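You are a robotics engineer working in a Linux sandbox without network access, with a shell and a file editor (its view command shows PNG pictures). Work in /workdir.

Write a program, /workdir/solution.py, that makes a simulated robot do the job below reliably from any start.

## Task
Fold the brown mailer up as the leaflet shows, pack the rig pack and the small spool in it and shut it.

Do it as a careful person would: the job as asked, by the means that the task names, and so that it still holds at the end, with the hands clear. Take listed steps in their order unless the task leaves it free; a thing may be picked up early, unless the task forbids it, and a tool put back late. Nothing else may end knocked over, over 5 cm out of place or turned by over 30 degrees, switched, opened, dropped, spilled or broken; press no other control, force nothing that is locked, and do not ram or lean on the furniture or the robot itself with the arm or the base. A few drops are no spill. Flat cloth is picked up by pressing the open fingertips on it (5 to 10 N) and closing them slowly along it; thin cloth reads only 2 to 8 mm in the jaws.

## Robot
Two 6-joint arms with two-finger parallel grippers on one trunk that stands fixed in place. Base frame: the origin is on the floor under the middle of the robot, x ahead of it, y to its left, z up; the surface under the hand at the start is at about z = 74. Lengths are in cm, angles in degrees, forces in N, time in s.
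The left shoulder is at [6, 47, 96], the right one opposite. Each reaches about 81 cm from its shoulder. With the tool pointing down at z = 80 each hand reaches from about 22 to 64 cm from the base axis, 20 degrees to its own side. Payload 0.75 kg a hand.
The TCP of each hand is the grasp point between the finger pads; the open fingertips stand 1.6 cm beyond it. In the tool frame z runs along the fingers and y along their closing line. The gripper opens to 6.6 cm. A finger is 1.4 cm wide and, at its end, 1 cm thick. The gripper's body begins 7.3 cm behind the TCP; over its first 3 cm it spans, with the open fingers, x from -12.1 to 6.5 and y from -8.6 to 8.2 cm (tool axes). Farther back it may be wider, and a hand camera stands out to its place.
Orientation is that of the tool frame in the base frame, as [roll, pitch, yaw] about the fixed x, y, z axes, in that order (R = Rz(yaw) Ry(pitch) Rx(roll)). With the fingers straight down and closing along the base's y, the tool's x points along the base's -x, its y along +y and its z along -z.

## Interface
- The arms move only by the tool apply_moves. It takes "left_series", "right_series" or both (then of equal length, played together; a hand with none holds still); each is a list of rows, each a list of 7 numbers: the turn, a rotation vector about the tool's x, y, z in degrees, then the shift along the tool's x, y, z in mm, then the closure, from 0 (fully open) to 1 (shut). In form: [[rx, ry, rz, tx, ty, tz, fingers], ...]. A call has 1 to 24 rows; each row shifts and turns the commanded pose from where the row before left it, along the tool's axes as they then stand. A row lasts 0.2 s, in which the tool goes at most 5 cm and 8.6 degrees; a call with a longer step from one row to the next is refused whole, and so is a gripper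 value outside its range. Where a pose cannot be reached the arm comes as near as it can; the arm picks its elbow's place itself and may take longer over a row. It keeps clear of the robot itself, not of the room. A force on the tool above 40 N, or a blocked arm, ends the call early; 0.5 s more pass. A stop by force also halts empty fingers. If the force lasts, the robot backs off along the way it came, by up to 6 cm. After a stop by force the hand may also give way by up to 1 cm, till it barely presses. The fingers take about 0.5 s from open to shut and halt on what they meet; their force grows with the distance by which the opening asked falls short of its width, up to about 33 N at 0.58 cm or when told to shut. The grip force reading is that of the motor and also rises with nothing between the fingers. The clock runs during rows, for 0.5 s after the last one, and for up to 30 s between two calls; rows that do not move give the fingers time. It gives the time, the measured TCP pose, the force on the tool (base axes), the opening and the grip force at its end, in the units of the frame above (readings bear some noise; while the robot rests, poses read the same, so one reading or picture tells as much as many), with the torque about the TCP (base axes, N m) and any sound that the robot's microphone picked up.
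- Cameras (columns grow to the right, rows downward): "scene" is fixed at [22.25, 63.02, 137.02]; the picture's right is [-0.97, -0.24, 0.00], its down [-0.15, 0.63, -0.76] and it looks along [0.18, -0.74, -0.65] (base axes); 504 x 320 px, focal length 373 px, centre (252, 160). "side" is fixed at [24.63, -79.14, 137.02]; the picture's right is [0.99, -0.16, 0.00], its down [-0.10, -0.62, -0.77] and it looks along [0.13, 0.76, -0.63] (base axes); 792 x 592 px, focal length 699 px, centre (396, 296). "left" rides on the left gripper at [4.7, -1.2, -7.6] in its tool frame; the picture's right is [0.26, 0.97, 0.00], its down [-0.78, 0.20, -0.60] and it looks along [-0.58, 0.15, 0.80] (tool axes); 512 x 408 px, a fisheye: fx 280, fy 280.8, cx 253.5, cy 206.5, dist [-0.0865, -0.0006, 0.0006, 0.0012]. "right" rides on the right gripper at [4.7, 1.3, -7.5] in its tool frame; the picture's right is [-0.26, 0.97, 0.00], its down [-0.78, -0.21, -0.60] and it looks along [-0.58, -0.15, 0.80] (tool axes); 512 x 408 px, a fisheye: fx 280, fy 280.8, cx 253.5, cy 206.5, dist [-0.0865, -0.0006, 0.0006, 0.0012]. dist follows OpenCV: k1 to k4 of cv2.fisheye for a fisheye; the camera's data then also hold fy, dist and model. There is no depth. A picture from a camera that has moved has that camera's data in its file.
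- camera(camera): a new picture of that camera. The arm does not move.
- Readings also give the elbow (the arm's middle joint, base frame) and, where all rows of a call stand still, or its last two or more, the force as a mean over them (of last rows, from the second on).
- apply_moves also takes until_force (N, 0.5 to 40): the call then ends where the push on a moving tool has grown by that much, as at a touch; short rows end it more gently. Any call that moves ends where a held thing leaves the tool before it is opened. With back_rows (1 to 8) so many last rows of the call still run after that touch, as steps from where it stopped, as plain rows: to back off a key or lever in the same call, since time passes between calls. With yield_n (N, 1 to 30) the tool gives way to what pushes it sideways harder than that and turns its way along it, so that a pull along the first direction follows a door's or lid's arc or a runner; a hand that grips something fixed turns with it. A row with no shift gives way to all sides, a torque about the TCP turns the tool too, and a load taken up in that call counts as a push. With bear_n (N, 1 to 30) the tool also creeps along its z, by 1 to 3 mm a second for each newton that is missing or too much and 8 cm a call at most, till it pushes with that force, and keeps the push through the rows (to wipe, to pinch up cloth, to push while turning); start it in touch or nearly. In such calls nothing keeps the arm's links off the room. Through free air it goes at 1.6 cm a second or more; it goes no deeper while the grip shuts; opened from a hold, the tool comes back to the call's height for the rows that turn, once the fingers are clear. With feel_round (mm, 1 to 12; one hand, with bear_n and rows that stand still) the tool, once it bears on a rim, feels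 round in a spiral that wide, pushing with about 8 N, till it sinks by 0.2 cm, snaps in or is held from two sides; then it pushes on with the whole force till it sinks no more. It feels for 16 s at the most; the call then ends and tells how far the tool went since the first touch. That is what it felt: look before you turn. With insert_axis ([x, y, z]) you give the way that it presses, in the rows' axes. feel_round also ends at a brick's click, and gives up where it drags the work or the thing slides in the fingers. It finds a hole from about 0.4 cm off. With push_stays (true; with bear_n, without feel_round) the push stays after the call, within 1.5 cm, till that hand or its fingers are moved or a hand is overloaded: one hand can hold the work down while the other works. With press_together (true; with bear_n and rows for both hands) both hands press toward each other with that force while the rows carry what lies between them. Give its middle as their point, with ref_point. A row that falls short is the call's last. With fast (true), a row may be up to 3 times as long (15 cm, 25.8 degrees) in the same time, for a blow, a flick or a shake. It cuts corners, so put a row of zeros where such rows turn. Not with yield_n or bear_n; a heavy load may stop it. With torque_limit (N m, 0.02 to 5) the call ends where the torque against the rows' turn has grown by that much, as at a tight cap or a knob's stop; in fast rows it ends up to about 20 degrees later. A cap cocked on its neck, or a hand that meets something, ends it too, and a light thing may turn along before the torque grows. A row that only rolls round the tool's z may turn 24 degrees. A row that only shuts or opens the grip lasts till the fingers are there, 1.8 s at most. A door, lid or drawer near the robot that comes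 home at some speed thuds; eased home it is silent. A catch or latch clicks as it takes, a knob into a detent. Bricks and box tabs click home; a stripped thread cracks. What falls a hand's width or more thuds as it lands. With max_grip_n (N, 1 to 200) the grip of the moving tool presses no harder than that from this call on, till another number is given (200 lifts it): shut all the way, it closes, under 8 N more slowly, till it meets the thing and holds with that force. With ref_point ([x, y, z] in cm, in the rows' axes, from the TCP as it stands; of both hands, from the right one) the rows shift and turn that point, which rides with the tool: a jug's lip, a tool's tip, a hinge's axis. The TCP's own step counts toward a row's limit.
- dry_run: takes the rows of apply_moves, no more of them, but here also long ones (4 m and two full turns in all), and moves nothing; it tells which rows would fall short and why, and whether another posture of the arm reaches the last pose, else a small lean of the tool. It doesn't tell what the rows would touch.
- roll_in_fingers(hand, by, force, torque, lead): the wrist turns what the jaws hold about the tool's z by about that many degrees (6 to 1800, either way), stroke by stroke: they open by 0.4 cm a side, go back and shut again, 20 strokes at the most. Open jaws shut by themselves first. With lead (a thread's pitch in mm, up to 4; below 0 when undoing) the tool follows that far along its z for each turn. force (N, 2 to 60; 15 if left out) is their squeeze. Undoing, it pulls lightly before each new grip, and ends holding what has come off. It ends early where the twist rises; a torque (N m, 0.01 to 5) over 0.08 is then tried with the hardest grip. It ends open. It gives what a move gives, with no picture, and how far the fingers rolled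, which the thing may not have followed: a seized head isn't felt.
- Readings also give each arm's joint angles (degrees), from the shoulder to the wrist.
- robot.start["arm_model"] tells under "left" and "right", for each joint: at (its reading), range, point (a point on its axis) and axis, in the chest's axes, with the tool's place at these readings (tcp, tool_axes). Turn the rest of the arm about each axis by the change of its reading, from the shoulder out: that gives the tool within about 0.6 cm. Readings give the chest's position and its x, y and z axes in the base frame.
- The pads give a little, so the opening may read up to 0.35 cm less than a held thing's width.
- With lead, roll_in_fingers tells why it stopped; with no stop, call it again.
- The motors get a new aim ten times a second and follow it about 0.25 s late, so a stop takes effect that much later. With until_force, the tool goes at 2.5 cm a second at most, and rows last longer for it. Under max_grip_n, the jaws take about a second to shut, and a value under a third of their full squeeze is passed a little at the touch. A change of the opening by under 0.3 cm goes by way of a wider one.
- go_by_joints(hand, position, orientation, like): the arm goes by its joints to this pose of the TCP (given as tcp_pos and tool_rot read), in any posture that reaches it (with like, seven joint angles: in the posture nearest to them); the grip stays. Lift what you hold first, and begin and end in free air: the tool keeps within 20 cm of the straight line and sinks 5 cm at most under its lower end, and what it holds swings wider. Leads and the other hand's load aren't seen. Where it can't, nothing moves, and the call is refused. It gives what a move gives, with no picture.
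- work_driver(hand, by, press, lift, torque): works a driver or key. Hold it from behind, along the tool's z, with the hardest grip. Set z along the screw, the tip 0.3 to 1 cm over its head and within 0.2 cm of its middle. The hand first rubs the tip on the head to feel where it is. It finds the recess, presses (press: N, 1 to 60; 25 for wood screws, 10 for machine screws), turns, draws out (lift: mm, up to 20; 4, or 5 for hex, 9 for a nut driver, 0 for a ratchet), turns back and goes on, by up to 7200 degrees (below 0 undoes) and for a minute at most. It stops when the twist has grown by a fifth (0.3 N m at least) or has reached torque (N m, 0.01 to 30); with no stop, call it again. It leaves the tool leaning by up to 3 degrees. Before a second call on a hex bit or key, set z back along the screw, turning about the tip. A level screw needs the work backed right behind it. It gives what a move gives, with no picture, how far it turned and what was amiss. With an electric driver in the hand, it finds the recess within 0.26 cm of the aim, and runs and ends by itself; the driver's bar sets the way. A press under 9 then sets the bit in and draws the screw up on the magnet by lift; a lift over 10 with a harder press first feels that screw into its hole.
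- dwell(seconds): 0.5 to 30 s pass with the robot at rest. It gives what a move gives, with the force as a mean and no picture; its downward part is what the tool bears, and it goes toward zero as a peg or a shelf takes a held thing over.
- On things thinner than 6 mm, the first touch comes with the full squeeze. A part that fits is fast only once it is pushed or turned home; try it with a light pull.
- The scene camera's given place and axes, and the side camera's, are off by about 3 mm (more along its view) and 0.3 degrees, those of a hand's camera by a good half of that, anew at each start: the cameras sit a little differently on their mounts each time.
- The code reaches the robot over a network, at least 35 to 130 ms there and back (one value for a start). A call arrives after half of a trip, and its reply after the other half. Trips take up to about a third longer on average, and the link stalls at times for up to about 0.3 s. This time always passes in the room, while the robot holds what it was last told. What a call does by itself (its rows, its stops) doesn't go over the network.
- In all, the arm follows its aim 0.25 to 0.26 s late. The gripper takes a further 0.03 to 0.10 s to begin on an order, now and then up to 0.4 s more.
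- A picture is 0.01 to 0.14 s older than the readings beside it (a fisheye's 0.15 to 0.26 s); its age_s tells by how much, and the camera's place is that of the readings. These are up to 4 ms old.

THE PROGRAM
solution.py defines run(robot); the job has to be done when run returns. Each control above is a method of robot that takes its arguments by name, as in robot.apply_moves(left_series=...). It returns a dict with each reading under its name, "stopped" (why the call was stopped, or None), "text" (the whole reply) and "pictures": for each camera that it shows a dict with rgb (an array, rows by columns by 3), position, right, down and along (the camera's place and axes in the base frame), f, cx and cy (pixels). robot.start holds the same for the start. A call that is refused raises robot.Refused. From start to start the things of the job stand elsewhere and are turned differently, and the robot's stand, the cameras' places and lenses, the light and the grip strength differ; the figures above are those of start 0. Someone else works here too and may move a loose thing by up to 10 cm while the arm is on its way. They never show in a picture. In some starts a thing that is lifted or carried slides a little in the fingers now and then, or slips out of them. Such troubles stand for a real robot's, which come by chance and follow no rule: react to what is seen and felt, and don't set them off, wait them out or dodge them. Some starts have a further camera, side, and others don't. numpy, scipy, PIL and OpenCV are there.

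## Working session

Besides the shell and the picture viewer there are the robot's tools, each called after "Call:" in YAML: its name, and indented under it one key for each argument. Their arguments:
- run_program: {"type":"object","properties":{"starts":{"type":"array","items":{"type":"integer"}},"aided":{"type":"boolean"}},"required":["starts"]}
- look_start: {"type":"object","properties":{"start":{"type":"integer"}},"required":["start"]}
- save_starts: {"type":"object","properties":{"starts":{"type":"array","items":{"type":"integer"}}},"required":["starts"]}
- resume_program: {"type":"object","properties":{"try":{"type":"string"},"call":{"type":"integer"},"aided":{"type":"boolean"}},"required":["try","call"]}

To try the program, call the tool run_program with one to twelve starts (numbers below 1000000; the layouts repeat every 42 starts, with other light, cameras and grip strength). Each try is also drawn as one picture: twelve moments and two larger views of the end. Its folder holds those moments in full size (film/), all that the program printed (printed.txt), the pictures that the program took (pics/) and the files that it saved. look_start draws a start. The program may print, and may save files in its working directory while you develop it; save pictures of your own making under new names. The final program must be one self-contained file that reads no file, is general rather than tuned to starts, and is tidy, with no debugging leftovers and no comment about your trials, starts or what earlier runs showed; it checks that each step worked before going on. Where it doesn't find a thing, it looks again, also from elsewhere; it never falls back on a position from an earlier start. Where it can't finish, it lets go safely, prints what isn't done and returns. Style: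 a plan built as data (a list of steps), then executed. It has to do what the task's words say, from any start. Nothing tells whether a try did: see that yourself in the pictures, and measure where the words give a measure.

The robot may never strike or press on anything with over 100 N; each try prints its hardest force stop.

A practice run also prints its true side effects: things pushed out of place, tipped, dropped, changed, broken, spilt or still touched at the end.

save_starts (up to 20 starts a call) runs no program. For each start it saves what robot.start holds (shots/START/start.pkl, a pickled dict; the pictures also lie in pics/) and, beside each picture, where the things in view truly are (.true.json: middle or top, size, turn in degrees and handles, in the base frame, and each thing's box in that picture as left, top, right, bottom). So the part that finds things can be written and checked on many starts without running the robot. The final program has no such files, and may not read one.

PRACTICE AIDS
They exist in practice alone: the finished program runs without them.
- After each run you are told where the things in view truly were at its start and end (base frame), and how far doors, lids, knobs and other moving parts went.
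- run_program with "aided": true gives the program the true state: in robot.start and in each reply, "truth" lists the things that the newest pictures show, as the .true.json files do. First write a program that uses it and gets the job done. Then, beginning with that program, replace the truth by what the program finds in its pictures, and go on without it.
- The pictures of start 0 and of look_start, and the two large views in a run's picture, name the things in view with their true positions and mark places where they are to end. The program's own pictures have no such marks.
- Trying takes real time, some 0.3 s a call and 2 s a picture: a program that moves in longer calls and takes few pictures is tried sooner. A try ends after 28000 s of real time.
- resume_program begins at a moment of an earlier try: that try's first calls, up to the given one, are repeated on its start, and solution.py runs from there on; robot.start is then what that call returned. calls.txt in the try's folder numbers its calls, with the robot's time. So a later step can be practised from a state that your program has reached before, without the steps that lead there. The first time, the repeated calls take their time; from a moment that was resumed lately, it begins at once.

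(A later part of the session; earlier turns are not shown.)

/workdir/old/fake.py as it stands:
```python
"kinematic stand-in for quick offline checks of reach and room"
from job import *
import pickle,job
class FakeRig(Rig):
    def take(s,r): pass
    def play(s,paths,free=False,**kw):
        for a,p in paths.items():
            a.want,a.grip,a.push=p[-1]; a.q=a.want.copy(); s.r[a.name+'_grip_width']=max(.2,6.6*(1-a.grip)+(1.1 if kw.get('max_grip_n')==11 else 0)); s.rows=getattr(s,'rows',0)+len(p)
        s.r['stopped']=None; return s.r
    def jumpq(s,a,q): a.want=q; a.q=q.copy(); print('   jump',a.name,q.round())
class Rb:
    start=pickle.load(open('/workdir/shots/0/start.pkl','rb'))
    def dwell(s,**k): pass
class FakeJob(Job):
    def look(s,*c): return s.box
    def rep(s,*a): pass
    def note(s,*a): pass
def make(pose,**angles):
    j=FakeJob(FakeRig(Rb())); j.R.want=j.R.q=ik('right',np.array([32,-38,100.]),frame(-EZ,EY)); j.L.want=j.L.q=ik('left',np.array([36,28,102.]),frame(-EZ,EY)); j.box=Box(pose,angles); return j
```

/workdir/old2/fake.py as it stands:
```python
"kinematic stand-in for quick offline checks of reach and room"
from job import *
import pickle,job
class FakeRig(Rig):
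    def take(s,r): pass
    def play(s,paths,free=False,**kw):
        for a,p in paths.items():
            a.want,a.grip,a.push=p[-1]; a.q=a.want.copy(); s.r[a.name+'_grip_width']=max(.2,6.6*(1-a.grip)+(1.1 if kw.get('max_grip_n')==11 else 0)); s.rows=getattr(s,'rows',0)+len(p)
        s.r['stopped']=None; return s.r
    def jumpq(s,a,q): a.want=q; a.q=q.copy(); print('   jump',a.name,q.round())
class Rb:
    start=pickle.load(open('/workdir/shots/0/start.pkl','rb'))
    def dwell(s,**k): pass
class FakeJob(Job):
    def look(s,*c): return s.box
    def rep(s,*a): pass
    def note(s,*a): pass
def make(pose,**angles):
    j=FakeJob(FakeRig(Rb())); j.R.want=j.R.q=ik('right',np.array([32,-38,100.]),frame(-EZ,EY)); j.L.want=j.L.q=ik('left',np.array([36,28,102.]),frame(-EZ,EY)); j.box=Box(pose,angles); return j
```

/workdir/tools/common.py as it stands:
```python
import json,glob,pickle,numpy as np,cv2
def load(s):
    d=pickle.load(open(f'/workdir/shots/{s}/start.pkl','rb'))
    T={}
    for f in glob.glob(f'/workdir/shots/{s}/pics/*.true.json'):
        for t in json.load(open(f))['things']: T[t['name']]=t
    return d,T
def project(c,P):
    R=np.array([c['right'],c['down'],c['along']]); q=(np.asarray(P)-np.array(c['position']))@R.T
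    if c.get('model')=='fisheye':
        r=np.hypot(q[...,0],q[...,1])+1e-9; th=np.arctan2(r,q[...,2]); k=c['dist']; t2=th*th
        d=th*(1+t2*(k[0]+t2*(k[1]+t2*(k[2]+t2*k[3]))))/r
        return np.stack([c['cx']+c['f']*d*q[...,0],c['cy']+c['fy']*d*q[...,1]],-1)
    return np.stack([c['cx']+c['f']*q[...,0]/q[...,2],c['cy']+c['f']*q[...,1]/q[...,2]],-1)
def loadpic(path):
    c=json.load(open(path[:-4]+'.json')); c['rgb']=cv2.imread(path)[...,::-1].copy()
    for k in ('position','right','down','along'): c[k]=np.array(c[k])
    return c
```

```bash
cd /workdir; cat harness.py fake.py scan.py
```

```text
"development only: runs mailer.py with logging, checkpoints and (optionally) the truth in place of vision"
import sys,os,time,pickle,copy,traceback
sys.path.insert(0,'/workdir')
import mailer
from mailer import *
np.set_printoptions(precision=1,suppress=True,linewidth=200)
NAMES={'front wall':'front','back wall':'back','lid':'lid','tuck flap':'tuck'}
for w,s in(('left','L'),('right','R')):
    NAMES.update({f'{w} front ear':'front_ear'+s,f'{w} back ear':'back_ear'+s,f'{w} lid wing':'wing'+s,f'{w} outer wall':'outer'+s,f'{w} wall top':'top'+s,f'{w} inner wall':'inner'+s})
short=lambda n:n.replace('front_ear','fe').replace('back_ear','be').replace('outer','o').replace('inner','i').replace('top','t').replace('wing','w')
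def log(*a):
    with open('log.txt','a') as f: print(*a,file=f)
class Proxy:
    def __init__(s,robot,calls=0):
        s.robot,s.start,s.Refused,s.calls,s.truth,s.time,s.pics=robot,robot.start,robot.Refused,calls,{},0,[]; s.note(robot.start); s.wait=0; s.peak=0
    def note(s,r):
        for t in r.get('truth') or []: s.truth[t['name']]=dict(t,call=s.calls)
        s.time=r.get('time',s.time)
    shown={}; nth=0
    def trace(s,r,kw):
        h='left' if 'left_series' in kw else 'right'; b=s.job.box; A={NAMES[t['name'][13:]]:t['now'] for t in r.get('truth') or [] if 'now' in t and t['name'][13:] in NAMES}
        new={k:v for k,v in A.items() if abs(v-s.shown.get(k,0))>2}; s.shown={**s.shown,**new}
        log('    ~%s w%.2f/%.0f'%(h[0],r[h+'_grip_width'],r[h+'_finger_force']),'F%d,%d,%d'%tuple(np.array(r[h+'_ft_force'])@b.R),' '.join(f'{short(k)}={v:.0f}' for k,v in new.items()))
    def fine(s,r):
        j=s.job; b=j.box; a=copy.copy(j.left); a.read(r); p,R=a.pose(a.q); T={t['name'][6:]:t for t in r.get('truth') or [] if t['name'].startswith('brown')}
        f=lambda x:'%.1f,%.1f'%tuple(((np.array(x)-b.origin)@b.R)[1:]); g=lambda n,k='centre':T.get('mailer'+n,{}).get(k)
        ac=R[:,1]*np.sign(R[:,1]@b.R[:,1])*a.width/2; c=lambda n:f(j.offset+g(n,'pivot')) if g(n) else '-'; n=lambda n:'%.0f'%g(n,'now') if g(n) else '-'
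        log('    =%d'%s.calls,'%s %s'%(g('','yaw'),g('','tilt')),'lid',n(' lid'),c(' lid'),'tuck',n(' tuck flap'),c(' tuck flap'),'wR',n(' right lid wing'),'| front',f(p-ac),'rear',f(p+ac),'w%.2f/%.0f'%(a.width,r['left_finger_force']),'F%d,%d'%tuple((a.force@b.R)[1:]),'R%.2f/%.0f'%(r['right_grip_width'],r['right_finger_force']))
    def __getattr__(s,name):
        def call(**kw):
            t=time.time(); s.calls+=1
            try: r=getattr(s.robot,name)(**kw)
            except s.Refused as e: log('    refused',name,str(e)[:110]); raise
            s.wait+=time.time()-t; s.note(r)
            if name=='camera': s.pics.append((s.calls,kw['camera'])); s.nth+=1
            if r.get('stopped'): log('    stop',s.calls,re.sub('the held thing |; the commanded.*|stopped in |the force on the tool passed its limit at |\\(the readings.*','',str(r['stopped']))[:70])
            if TRACE and name=='apply_moves' and (lambda h:r[h+'_grip_width']>.5 and r[h+'_finger_force']>2 or r[h+'_ft_force'][2]>7)('left' if 'left_series' in kw else 'right') and s.job.key.split()[0] in TRACE: s.trace(r,kw)
            if mailer.ROWS<24 and name in('apply_moves','go_by_joints'): s.fine(r)
            for m in re.findall('heard[^\n]*',r['text']): log('    ',m[7:30])
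            return r
        return call
class DevJob(Job):
    use_truth=True; offset=NOTHING; last=NOTHING; shown={}; key=''
    def true_box(s,base,since):
        T={k:t for k,t in s.rig.robot.truth.items() if t['call']>=since}
        if 'brown mailer' not in T: return None,{}
        m=T['brown mailer']; A={NAMES[k[13:]]:t['now'] for k,t in T.items() if 'now' in t and k[13:] in NAMES}
        s.tilt=m['tilt']
        return Box(s.offset+[*m['centre'][:2],m['yaw']],{**base.angles,**{k:v for k,v in A.items() if abs(v)>1.5 or base[k]}}),A
    def choose(s,arm,*a,**k):
        r=s.chosen=super().choose(arm,*a,**k); return r
    def approach(s,*a,**k):
        try: return super().approach(*a,**k)
        finally: r=s.chosen; sys._getframe(1).f_code.co_name=='present' or log('   ',','.join('%.3g'%v for v in np.hstack(r[2])) if r[2] else '','' if r[0]>.7 else '%.1f %s'%(r[0],r[1][4:10]))
    def begin(s,*a,**k):
        r=super().begin(*a,**k)
        return r
    def observe(s,states,doubt,odds):
        rb=s.rig.robot; since=rb.calls+1; rb.pics=[]; t0=time.process_time()
        state=dict(states=[(b.pose,b.angles) for b in states],doubt=doubt,arms=copy.deepcopy(s.rig.arms),grips=[g.name for g in s.grips.values()],step=s.key,
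                   cameras={n:(c.errors.copy(),c.table,c.table_share) for n,c in s.eyes.cameras.items()})
        try: seen=super().observe(states,doubt,odds); err=None
        except Stuck as e: seen,err=None,e
        true,A=s.true_box(states[0],since)
        pickle.dump(dict(state,pics=rb.pics,nth=rb.nth,true=true and (true.pose,true.angles),known=A),open('look_%03d.pkl'%since,'wb'))
        ref=true or seen
        if ref:
            new={k:v for k,v in ref.angles.items() if abs(v-s.shown.get(k,0))>2.5}; s.shown={**s.shown,**new}
            off='' if not true else 'LOST' if seen is None else (str(seen.pose-true.pose) if seen.apart(true)>.5 else '')+' '.join(f'{short(k)}{seen[k]-v:+.0f}' for k,v in A.items() if abs(seen[k]-v)>5)
            moved=abs(ref.pose-s.last)@[1,1,.3]>.9; s.last=ref.pose if moved else s.last
            if new or off or moved: log('    @%d'%since,'%.1f,%.1f,%.0f'%tuple(ref.pose) if moved else '',' '.join(f'{short(k)}={v:.0f}' for k,v in new.items()),('TILT%d'%s.tilt if true and s.tilt else ''),'<'+off+'>' if off else '')
        if s.use_truth=='rescue' and true:
            if seen is None or seen.apart(true)>1.5 or max(abs(seen[k]-v) for k,v in A.items() if k[:3] not in('top','inn'))>16: log('    RESCUE'); return true
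        elif s.use_truth and true: return true
        if err: raise err
        return seen
    def spot(s,item):
        rb=s.rig.robot; rb.pics=[]; since=rb.calls+1; seen=super().spot(item); t=rb.truth.get(item.name); fresh=t and t['call']>=since
        place=np.array([*t['centre'],t['yaw']]) if fresh else None
        if fresh and seen is not None:
            e=seen-place; e[3]=0 if item.round else wrap(2*e[3])/2
        log('    item',rb.pics[-1][1],'' if seen is None else seen,'NONE' if seen is None else '<%s>'%e if fresh else '', 'TILT%d'%t['tilt'] if fresh and t.get('tilt') else '', 'inbox '+str((place[:3]-s.box.origin)@s.box.R) if fresh and s.box.contains(place[:3]) else '')
        pickle.dump(dict(arms=copy.deepcopy(s.rig.arms),pics=rb.pics,nth=rb.nth,truth=rb.truth,box=(s.box.pose,s.box.angles),item=item.name,cameras={n:(c.errors.copy(),c.table,c.table_share) for n,c in s.eyes.cameras.items()}),open('item_%03d.pkl'%rb.calls,'wb'))
        return place if s.use_truth and fresh and seen is None else seen
    def off_middle(s,item):
        r=super().off_middle(item); t=s.rig.robot.truth.get(item.name); p,R=s.right.pose(s.right.q)
        log('    inhand',r@s.box.R,'true',(s.offset+t['centre']-p-held_middle(R))@s.box.R if t else ''); return r
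    def save(s,name):
        rb=s.rig.robot; s.rig.robot=None; shots=s.eyes.shots; s.eyes.shots=[]; 
        try: pickle.dump(s,open(name,'wb'))
        finally: s.rig.robot=rb; s.eyes.shots=shots
def wrap_steps():
    for i,stage in enumerate(PLAN):
        for step in stage.steps:
            def act(job,*args,inner=step.act,i=i):
                rb=job.rig.robot; job.key=inner.__name__+''.join(' '+str(getattr(a,'name',a)) for a in args[:1]); job.stage=i
                log(f'{job.key} c{rb.calls}')
                if job.key in FINE: mailer.ROWS=FINE[job.key]
                try: inner(job,*args)
                except Stuck as e: log('    STUCK','' if str(e).startswith('stopped') else e); raise
                finally: mailer.ROWS=24
            step.act=act
FINE={}; T0=time.time(); TRACE=[]; mailer.print=lambda *a:None
def go(robot,truth=True,stop=99,resume=None,first=None,trace=()):
    wrap_steps()
    if resume:
        job=pickle.load(open(resume,'rb')); job.rig.robot=Proxy(robot,int(resume[-7:-4])); first=job.stage if first is None else first
    else: job=DevJob(Proxy(robot)); first=0
    job.use_truth=truth; rb=job.rig.robot; rb.job=job; TRACE.extend(trace)
    try:
        for i,stage in list(enumerate(PLAN))[first:stop]:
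            if not complete(job,stage): log('FAILED',stage.name); print('FAILED',stage.name); break
        else: log('ALL DONE')
        log(f'end call {rb.calls} t={rb.time:.0f} real={time.time()-T0:.0f}/{rb.wait:.0f}')
        if stop==99:
            for arm in(job.left,job.right): job.park(arm)
    except Exception: log(traceback.format_exc()); print('CRASH')
    return job
def survey_report(job):
    m=job.rig.robot.truth.get('brown mailer')
    if m: job.offset=(job.box.pose-[*m['centre'][:2],m['yaw']])*[1,1,0]; log('    blank off',job.offset)
    for n,c in job.eyes.cameras.items():
        res=[v.reckoned(c.errors).offset_to(seen.carried(job.box.R,job.box.origin)) for v,seen,_ in job.eyes.shots if v.camera is c]
        log('   ',n,len(res),c.errors,'rms',np.sqrt(np.mean(np.square(res),0)).round(2).tolist() if res else '')
    t=job.table; img=np.dstack([t.to_leaflet==0,t.to_edge>0,t.to_board==0]).astype(np.uint8)*200
    for pose,col in((job.box.pose,(255,255,255)),(job.folding(),(0,0,0))):
        for p in job.box.moved(pose).rim(): i,k=np.rint((p[:2]-t.CORNER)/t.CELL).astype(int); img[np.clip(i,0,159),np.clip(k,0,219)]=col
    cv2.imwrite('table.png',img[::-1,::-1])
_sw=mailer.straddle_ways; _go=Rig.go
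def rgo(s,arm,*ways,**how):
    rb=s.robot; k=getattr(getattr(rb,'job',None),'key','')
    r=_go(s,arm,*ways,**how)
    if k[:4] in('ratc','drag') and 'ratchet' in TRACE2:
        t=rb.truth.get('brown mailer front wall' if 'front' in k else 'brown mailer left back ear',{}); m=rb.truth['brown mailer']['centre']
        log('    [%s%d %s w%.2f/%.2f a%.0f x%.1f]'%('t%.1f '%rb.job.tilts['front'] if 'front' in k and len(ways)==3 else '',-arm.push[2],'%d,%d'%tuple((arm.force@rb.job.box.R)[1:]),arm.width,arm.gap,t.get('now',-1),m[0]))
    return r
TRACE2=[]
if Rig.__name__=='Rig': Rig.go=rgo
_survey=Job.survey
def survey(job): _survey(job); survey_report(job)
PLAN[0].steps[0].act=survey
"kinematic stand-in: runs the plan with ideal outcomes, to check reach and room"
import sys,pickle,time; sys.path[:0]=['/workdir','/workdir/tools']
import harness; from harness import *
from common import load
OUT=[]
class Rb:
    class Refused(Exception): pass
class FakeRig(Rig):
    rows_n=holding=0
    def play(s,paths,squeeze=200,**kw):
        for a,p in paths.items():
            a.want,a.gap,a.push=p[-1]; a.q=a.want.copy(); a.width=max(s.holding or .5,a.gap+(1.1 if squeeze<20 else 0)); s.holding=s.holding if a.gap>0 else 0; s.rows_n+=len(p)
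    def jump(s,a,q): a.want=q; a.q=q.copy()
    def wait(s,t): pass
mailer.Rig=FakeRig
class FakeJob(Job):
    def observe(s,states,doubt,odds): return states[0]
    def choose(s,arm,*a,**k):
        r=super().choose(arm,*a,**k); OUT.append((s.key,r[0],r[1][4:],r[2],s.box.pose)); return r
    def spot(s,item): s.rig.holding=item.width; return s.items[item.name]
    def fetch(s,item,place): super().fetch(item,place); s.rig.holding=0; s.items[item.name]=np.r_[s.box.at(item.slot,0,1.15),0]
    def grasp(s,item,place,R): s.go(s.right,Way(place[:3]-held_middle(R),R)); s.go(s.right,Way(gap=0)); return place
    def off_middle(s,item): return NOTHING
    def latch(s,arm,side,*k): super().latch(arm,side,*k); s.latched.add(side)
    def find_item(s,item): return s.items[item.name]
class Open:
    def room(s,p): return 9
    room_to_lie=lambda s,r:9
def make(start,table=None):
    d,T=load(start); rb=Rb(); rb.start=d; j=FakeJob(rb); m=T['brown mailer']; j.box=Box([*m['centre'][:2],m['yaw']]); j.table=table or Open(); j.key=''
    j.items={n:np.array([*T[n]['centre'],T[n]['yaw']]) for n in('rig pack','small spool')}
    j.park(j.right); return j
def dry(j,first=1,last=99):
    for stage in PLAN[first:last]:
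        for step in stage.steps:
            j.key=step.act.__name__+''.join(' '+str(getattr(a,'name',a)) for a in step.args[:1])
            for j.attempt in range(step.tries):
                if step.done(j): break
                try: step.act(j,*step.args)
                except Stuck as e: return f'{j.key}: {e} at {j.box.pose}'
            if not step.done(j): return f'{j.key} not done'
if __name__=='__main__':
    j=make(int(sys.argv[1])); t=time.time(); print(dry(j),time.time()-t,j.rig.rows_n)
    for o in OUT: print(o[0],'%.1f'%o[1],o[2],str(o[3]).replace('np.float64',''),o[4])
import sys; sys.path.insert(0,'/workdir')
from fake import *
tables=pickle.load(open('/workdir/ck/tables.pkl','rb'))
_ap=Job.approach; CH=[]
def approach(s,arm,*a,**k):
    try: return _ap(s,arm,*a,**k)
    finally: CH.append(OUT[-1])
Job.approach=approach
for s in map(int,sys.argv[1:]):
    j=make(s,tables[s]); CH.clear(); t=time.time()
    try: why=dry(j)
    except Exception as e: why=traceback.format_exc()[-300:]
    low={}
    for k,r,what,key,pose in CH:
        if r<(-.15 if k[:4] in("rais",) else .25): low[k]='%.1f %s'%(r,what[:6])
    print(s,'%ds'%(time.time()-t),'; '.join(f'{k} {v}' for k,v in low.items()),'=> '+why if why else '',flush=True)
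```

```bash
cd /workdir; cat parts/2_model.py; cat runs/091_start79/log.txt | tail -30; cat tools/errs.py
```

```text
# ---------------------------------------------------------------- shapes

SIDE = {'L': -1, 'R': 1}
CARD = .3
LEVEL = dict(lift=0., tip=0., rock=0.)


def mirrored(points):
    return [(-x, y) for x, y in points[::-1]]


def blank():
    """The outline of each panel in the flat blank, and the hinges as (parent, point, way out)."""
    halves = {'base': [(8.83, -5.15), (8.83, 5.15)], 'front': [(8.5, -10.95), (8.5, -5.15)],
              'back': [(8.5, 5.15), (8.5, 10.95)], 'lid': [(7.68, 10.95), (7.68, 20.96)],
              'tuck': [(7.3, 20.96), (7.3, 24), (7, 25.1), (6.2, 25.9), (5.1, 26.2)]}
    outlines = {name: half + mirrored(half) for name, half in halves.items()}
    hinges = {'front': ('base', (0, -5.15), (0, -1)), 'back': ('base', (0, 5.15), (0, 1)),
              'lid': ('back', (0, 10.95), (0, 1)), 'tuck': ('lid', (0, 20.96), (0, 1))}
    ear = [(8.5, 5.5), (13.1, 5.5), (13.3, 6), (13.3, 9.2), (10.8, 10.65), (8.5, 10.8)]
    paired = {'back_ear': ('back', ear), 'front_ear': ('front', [(x, -y) for x, y in ear[::-1]]),
              'outer': ('base', [(8.83, -5.3), (14.62, -5.3), (14.62, 5.3), (8.83, 5.3)]),
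              'top': ('outer{}', [(14.62, -4.95), (15.31, -4.95), (15.31, 4.95), (14.62, 4.95)]),
              'inner': ('top{}', [(15.31, -4.92), (20.95, -4.6), (20.95, 4.6), (15.31, 4.92)]),
              'wing': ('lid', [(7.68, 11.1), (9, 11.55), (10.3, 12.4), (11.5, 13.7), (12.7, 15.5), (12.7, 18.65),
                               (7.68, 20.4)])}
    for (name, (parent, points)), (side, sign) in product(paired.items(), SIDE.items()):
        outlines[name + side] = points if sign > 0 else mirrored(points)
        hinges[name + side] = parent.format(side), (sign * points[0][0], 0), (sign, 0)
    return {name: np.array(points, float) for name, points in outlines.items()}, hinges


OUTLINES, HINGES = blank()
PANELS = list(OUTLINES)


def borders():
    """For each panel the lines (nx, ny, -d) that bound it."""
    lines = np.zeros((len(PANELS), 10, 3), np.float32)
    for row, points in zip(lines, OUTLINES.values()):
        out = unit(np.roll(points, -1, 0) - points)[:, ::-1] * [1, -1]
        row[:] = np.resize(np.c_[out, -(out * points).sum(1)], row.shape)
    return lines


BORDERS = borders()


def beyond(flat, panels=slice(None)):
    """How far points (panel, point, xy) lie outside their panels' outlines."""
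    lines = BORDERS[panels]
    return (lines[..., :2] @ np.swapaxes(flat[..., :2], -1, -2) + lines[..., 2:]).max(-2)


class Box:
    """The mailer: its pose (x, y, yaw) and its hinge angles. Three more entries tell how it is
    held: lift, tip (raises the right end) and rock (raises the front)."""

    def __init__(self, pose, angles=()):
        self.pose = np.array(pose, float)
        self.angles = {**dict.fromkeys(HINGES, 0.), **LEVEL, **dict(angles)}
        tip, rock = self['tip'], self['rock']
        self.R = turn(EZ * self.pose[2]) @ turn([-rock, -tip, 0])
        self.origin = np.array([*self.pose[:2], TABLE + self['lift'] + 8.98 * abs(sind(tip)) + 5.3 * abs(sind(rock))])
        self.placed = {'base': (self.R, self.at(0, 0, CARD / 2))}

    def __getitem__(self, name):
        return self.angles[name]

    def at(self, x, y, z):
        return self.R @ [x, y, z] + self.origin

    def folded(self, **angles):
        return Box(self.pose, {**self.angles, **angles})

    def moved(self, pose):
        return Box(pose, self.angles)

    def panel(self, name):
        """The rotation and shift that take the flat blank's points to this panel's place."""
        if name not in self.placed:
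            parent, (x, y), (dx, dy) = HINGES[name]
            R, shift = self.panel(parent)
            folded = R @ turn([dy * self[name], -dx * self[name], 0])
            self.placed[name] = folded, shift + (R - folded) @ [x, y, 0]
        return self.placed[name]

    def on(self, name, x, y, z=0):
        R, shift = self.panel(name)
        return R @ [x, y, z] + shift

    @cached_property
    def frames(self):
        return tuple(np.array(column, np.float32) for column in zip(*map(self.panel, PANELS)))

    def rim(self):
        """Points along all panels' edges; the base's come first."""
        return np.vstack([np.linspace(points, np.roll(points, 1, 0), 4, endpoint=False).reshape(-1, 2)
                          @ self.panel(name)[0][:, :2].T + self.panel(name)[1] for name, points in OUTLINES.items()])

    def tool(self, *args):
        return self.R @ hand_axes(*args)

    def pinch(self, name, at, azimuth, sign):
        """A hand that lies in a panel's plane and comes from an azimuth of the flat blank."""
        R = self.panel(name)[0]
        return self.on(name, *at), frame(-R @ heading(azimuth), sign * R[:, 2])

    def distance(self, points, but=()):
        chosen = [i for i, name in enumerate(PANELS) if name not in but]
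        R, shift = (column[chosen] for column in self.frames)
        flat = (points.astype(np.float32) - shift[:, None]) @ R
        return np.hypot(np.maximum(beyond(flat, chosen), 0), np.maximum(abs(flat[..., 2]) - CARD / 2, 0)).min()

    def contains(self, point):
        return (abs((point - self.origin) @ self.R - [0, 0, 2]) < [7, 4, 2]).all()

    def apart(self, other):
        """How far the mailer's ends lie from those of another state."""
        return length(self.pose[:2] - other.pose[:2]) + abs(wrap(self.pose[2] - other.pose[2])) / 5

    def toward(self, *states, count=None):
        """Close states from this one through the given ones."""
        out = []
        for a, b in zip((self,) + states, states):
            move, change = b.pose - a.pose, {name: b[name] - a[name] for name in a.angles}
            n = count or int(max(length(move[:2]) / 1.5, abs(move[2]) / 4, max(map(abs, change.values())) / 5)) + 1
            out += [Box(a.pose + move * part, {name: a[name] + change[name] * part for name in change})
                    for part in np.arange(1, n + 1) / n]
        return out


def skin(a, b, step):
    """Points on the solid between two rectangles (x0, x1, y0, y1, z)."""
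    layers, points = np.linspace(a, b, int(abs(b[4] - a[4]) / step) + 2), []
    for i, (x0, x1, y0, y1, z) in enumerate(layers):
        xs, ys = (np.linspace(lo, hi, int((hi - lo) / step) + 2) for lo, hi in ((x0, x1), (y0, y1)))
        points += [(x, y, z) for x, y in product(xs, ys) if i in (0, len(layers) - 1) or x in (x0, x1) or y in (y0, y1)]
    return np.array(points)


BODY = np.vstack([skin((-2, 2, -7.6, 7.6, -9.4), (-2, 2, -7.6, 7.6, -11.6), 1.4),
                  skin((-3, 3, -2.6, 2.6, -11.6), (-3, 3, -2.6, 2.6, -24), 2.2),
                  skin((3.5, 6.3, -2.3, 2.3, -9), (3.5, 6.6, -2.3, 2.3, -12), 1.6),
                  skin((-10.9, -10.2, -2.3, 2.3, -10), (-12.1, -6, -2.3, 2.3, -12.2), 1.6),
                  skin((-12.1, -3, -2.3, 2.3, -12.6), (-7, -3, -2.3, 2.3, -16.3), 2)])
FINGER = np.vstack([skin((-.67, .67, 0, .85, 0), (-2.4, 2.4, 0, 2.2, -6.3), .9),
                    skin((-2.4, 2.4, 0, 2.3, -7), (-2.2, 2.2, 0, 2.5, -9), 1.3)])
SHUT_FINGERS = np.vstack([FINGER, FINGER * [1, -1, 1]])


def hand_points(p, R, gap, without=-1):
    """Points on the hand, without so much of the fingers' ends."""
    finger = FINGER[FINGER[:, 2] < -without] + [0, gap / 2, 0]
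    return np.vstack([BODY, finger, finger * [1, -1, 1]]) @ R.T + p


def forearm_points(arm, q):
    _, points, _ = chain(arm.name, q + arm.errors[:6])
    return np.linspace(points[3], points[2], 14) + arm.errors[6:9]


def off_stand(points):
    """How far the points keep from the robot's own stand."""
    return np.maximum(points[:, 0] - 18, points[:, 2] - 83.7).min()


def lowest(R, gap=0):
    """How far the fingertips' lowest corner lies under their middle."""
    return .67 * abs(R[2, 0]) + (.8 + gap / 2) * abs(R[2, 1])


def touching(box, name, at, R, off=0, fingers=SHUT_FINGERS):
    """The place from which fingers touch a panel's outer face near a point."""
    flat = fingers @ R.T @ box.panel(name)[0] + [*at, 0]
    over = beyond(flat, PANELS.index(name)) < 0
    return box.on(name, *at, -CARD / 2 - off - flat[over, 2].max())


def behind(edge, inward, up, slope, depth, R, gap=0, off=0):
    """The place from which the leading fingertip touches a sloping plane from behind,
    at some depth under an edge that lies in that plane."""
    normal, along = inward * sind(slope) + up * cosd(slope), cross(inward, up)
    across = R[:, 1] * np.sign(R[:, 1] @ inward + 1e-9)
    corners = [across * y + R[:, 0] * x for y in (gap / 2 + .85, gap / 2 if gap else -.85) for x in (-.67, .67)]
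    corner = max(corners, key=lambda c: c @ normal)
    return edge - depth * (up * sind(slope) - inward * cosd(slope)) - off * normal - corner + (corner @ along) * along


ratchet front c93
    0,0 
    @104  front=17  
ratchet front c106
    0,0 
    @115 36.9,18.1,-83 front=27  
crease_front c117
    11.5,35,180 
    4,0,0 0.6 stand
    @135  front=90 feL=-24 feR=-24  
raise_back c140
     -99.0 joints
    STUCK the left arm has no room for the joints
raise_back c143
     -99.0 joints
    STUCK the left arm has no room for the joints
raise_back c146
     -99.0 joints
    STUCK the left arm has no room for the joints
raise_back c149
     -99.0 joints
    STUCK the left arm has no room for the joints
raise_back c152
     -99.0 joints
    STUCK the left arm has no room for the joints
raise_back c155
     -99.0 joints
    STUCK the left arm has no room for the joints
FAILED folding the back wall up
end call 158 t=197 real=555/501
import sys; sys.path[:0]=['/workdir','/workdir/tools']
from looks import *
E={}
for run in sorted(glob.glob('runs/08[3-9]_*')+glob.glob('runs/09*')+glob.glob('runs/1*')):
    F=sorted(glob.glob(run+'/look_*.pkl'))
    if F:
        try: L=pickle.load(open(F[0],'rb')); E[int(run.split('start')[1])]={n:a.errors.copy() for n,a in L['arms'].items()}
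        except Exception as e: pass
pickle.dump(E,open('ck/errors.pkl','wb'))
np.set_printoptions(precision=1,suppress=True,linewidth=200)
for h in('left','right'):
    A=np.array([e[h] for e in E.values()]); print(len(A),h,A.mean(0),A.std(0),abs(A).max(0))
```

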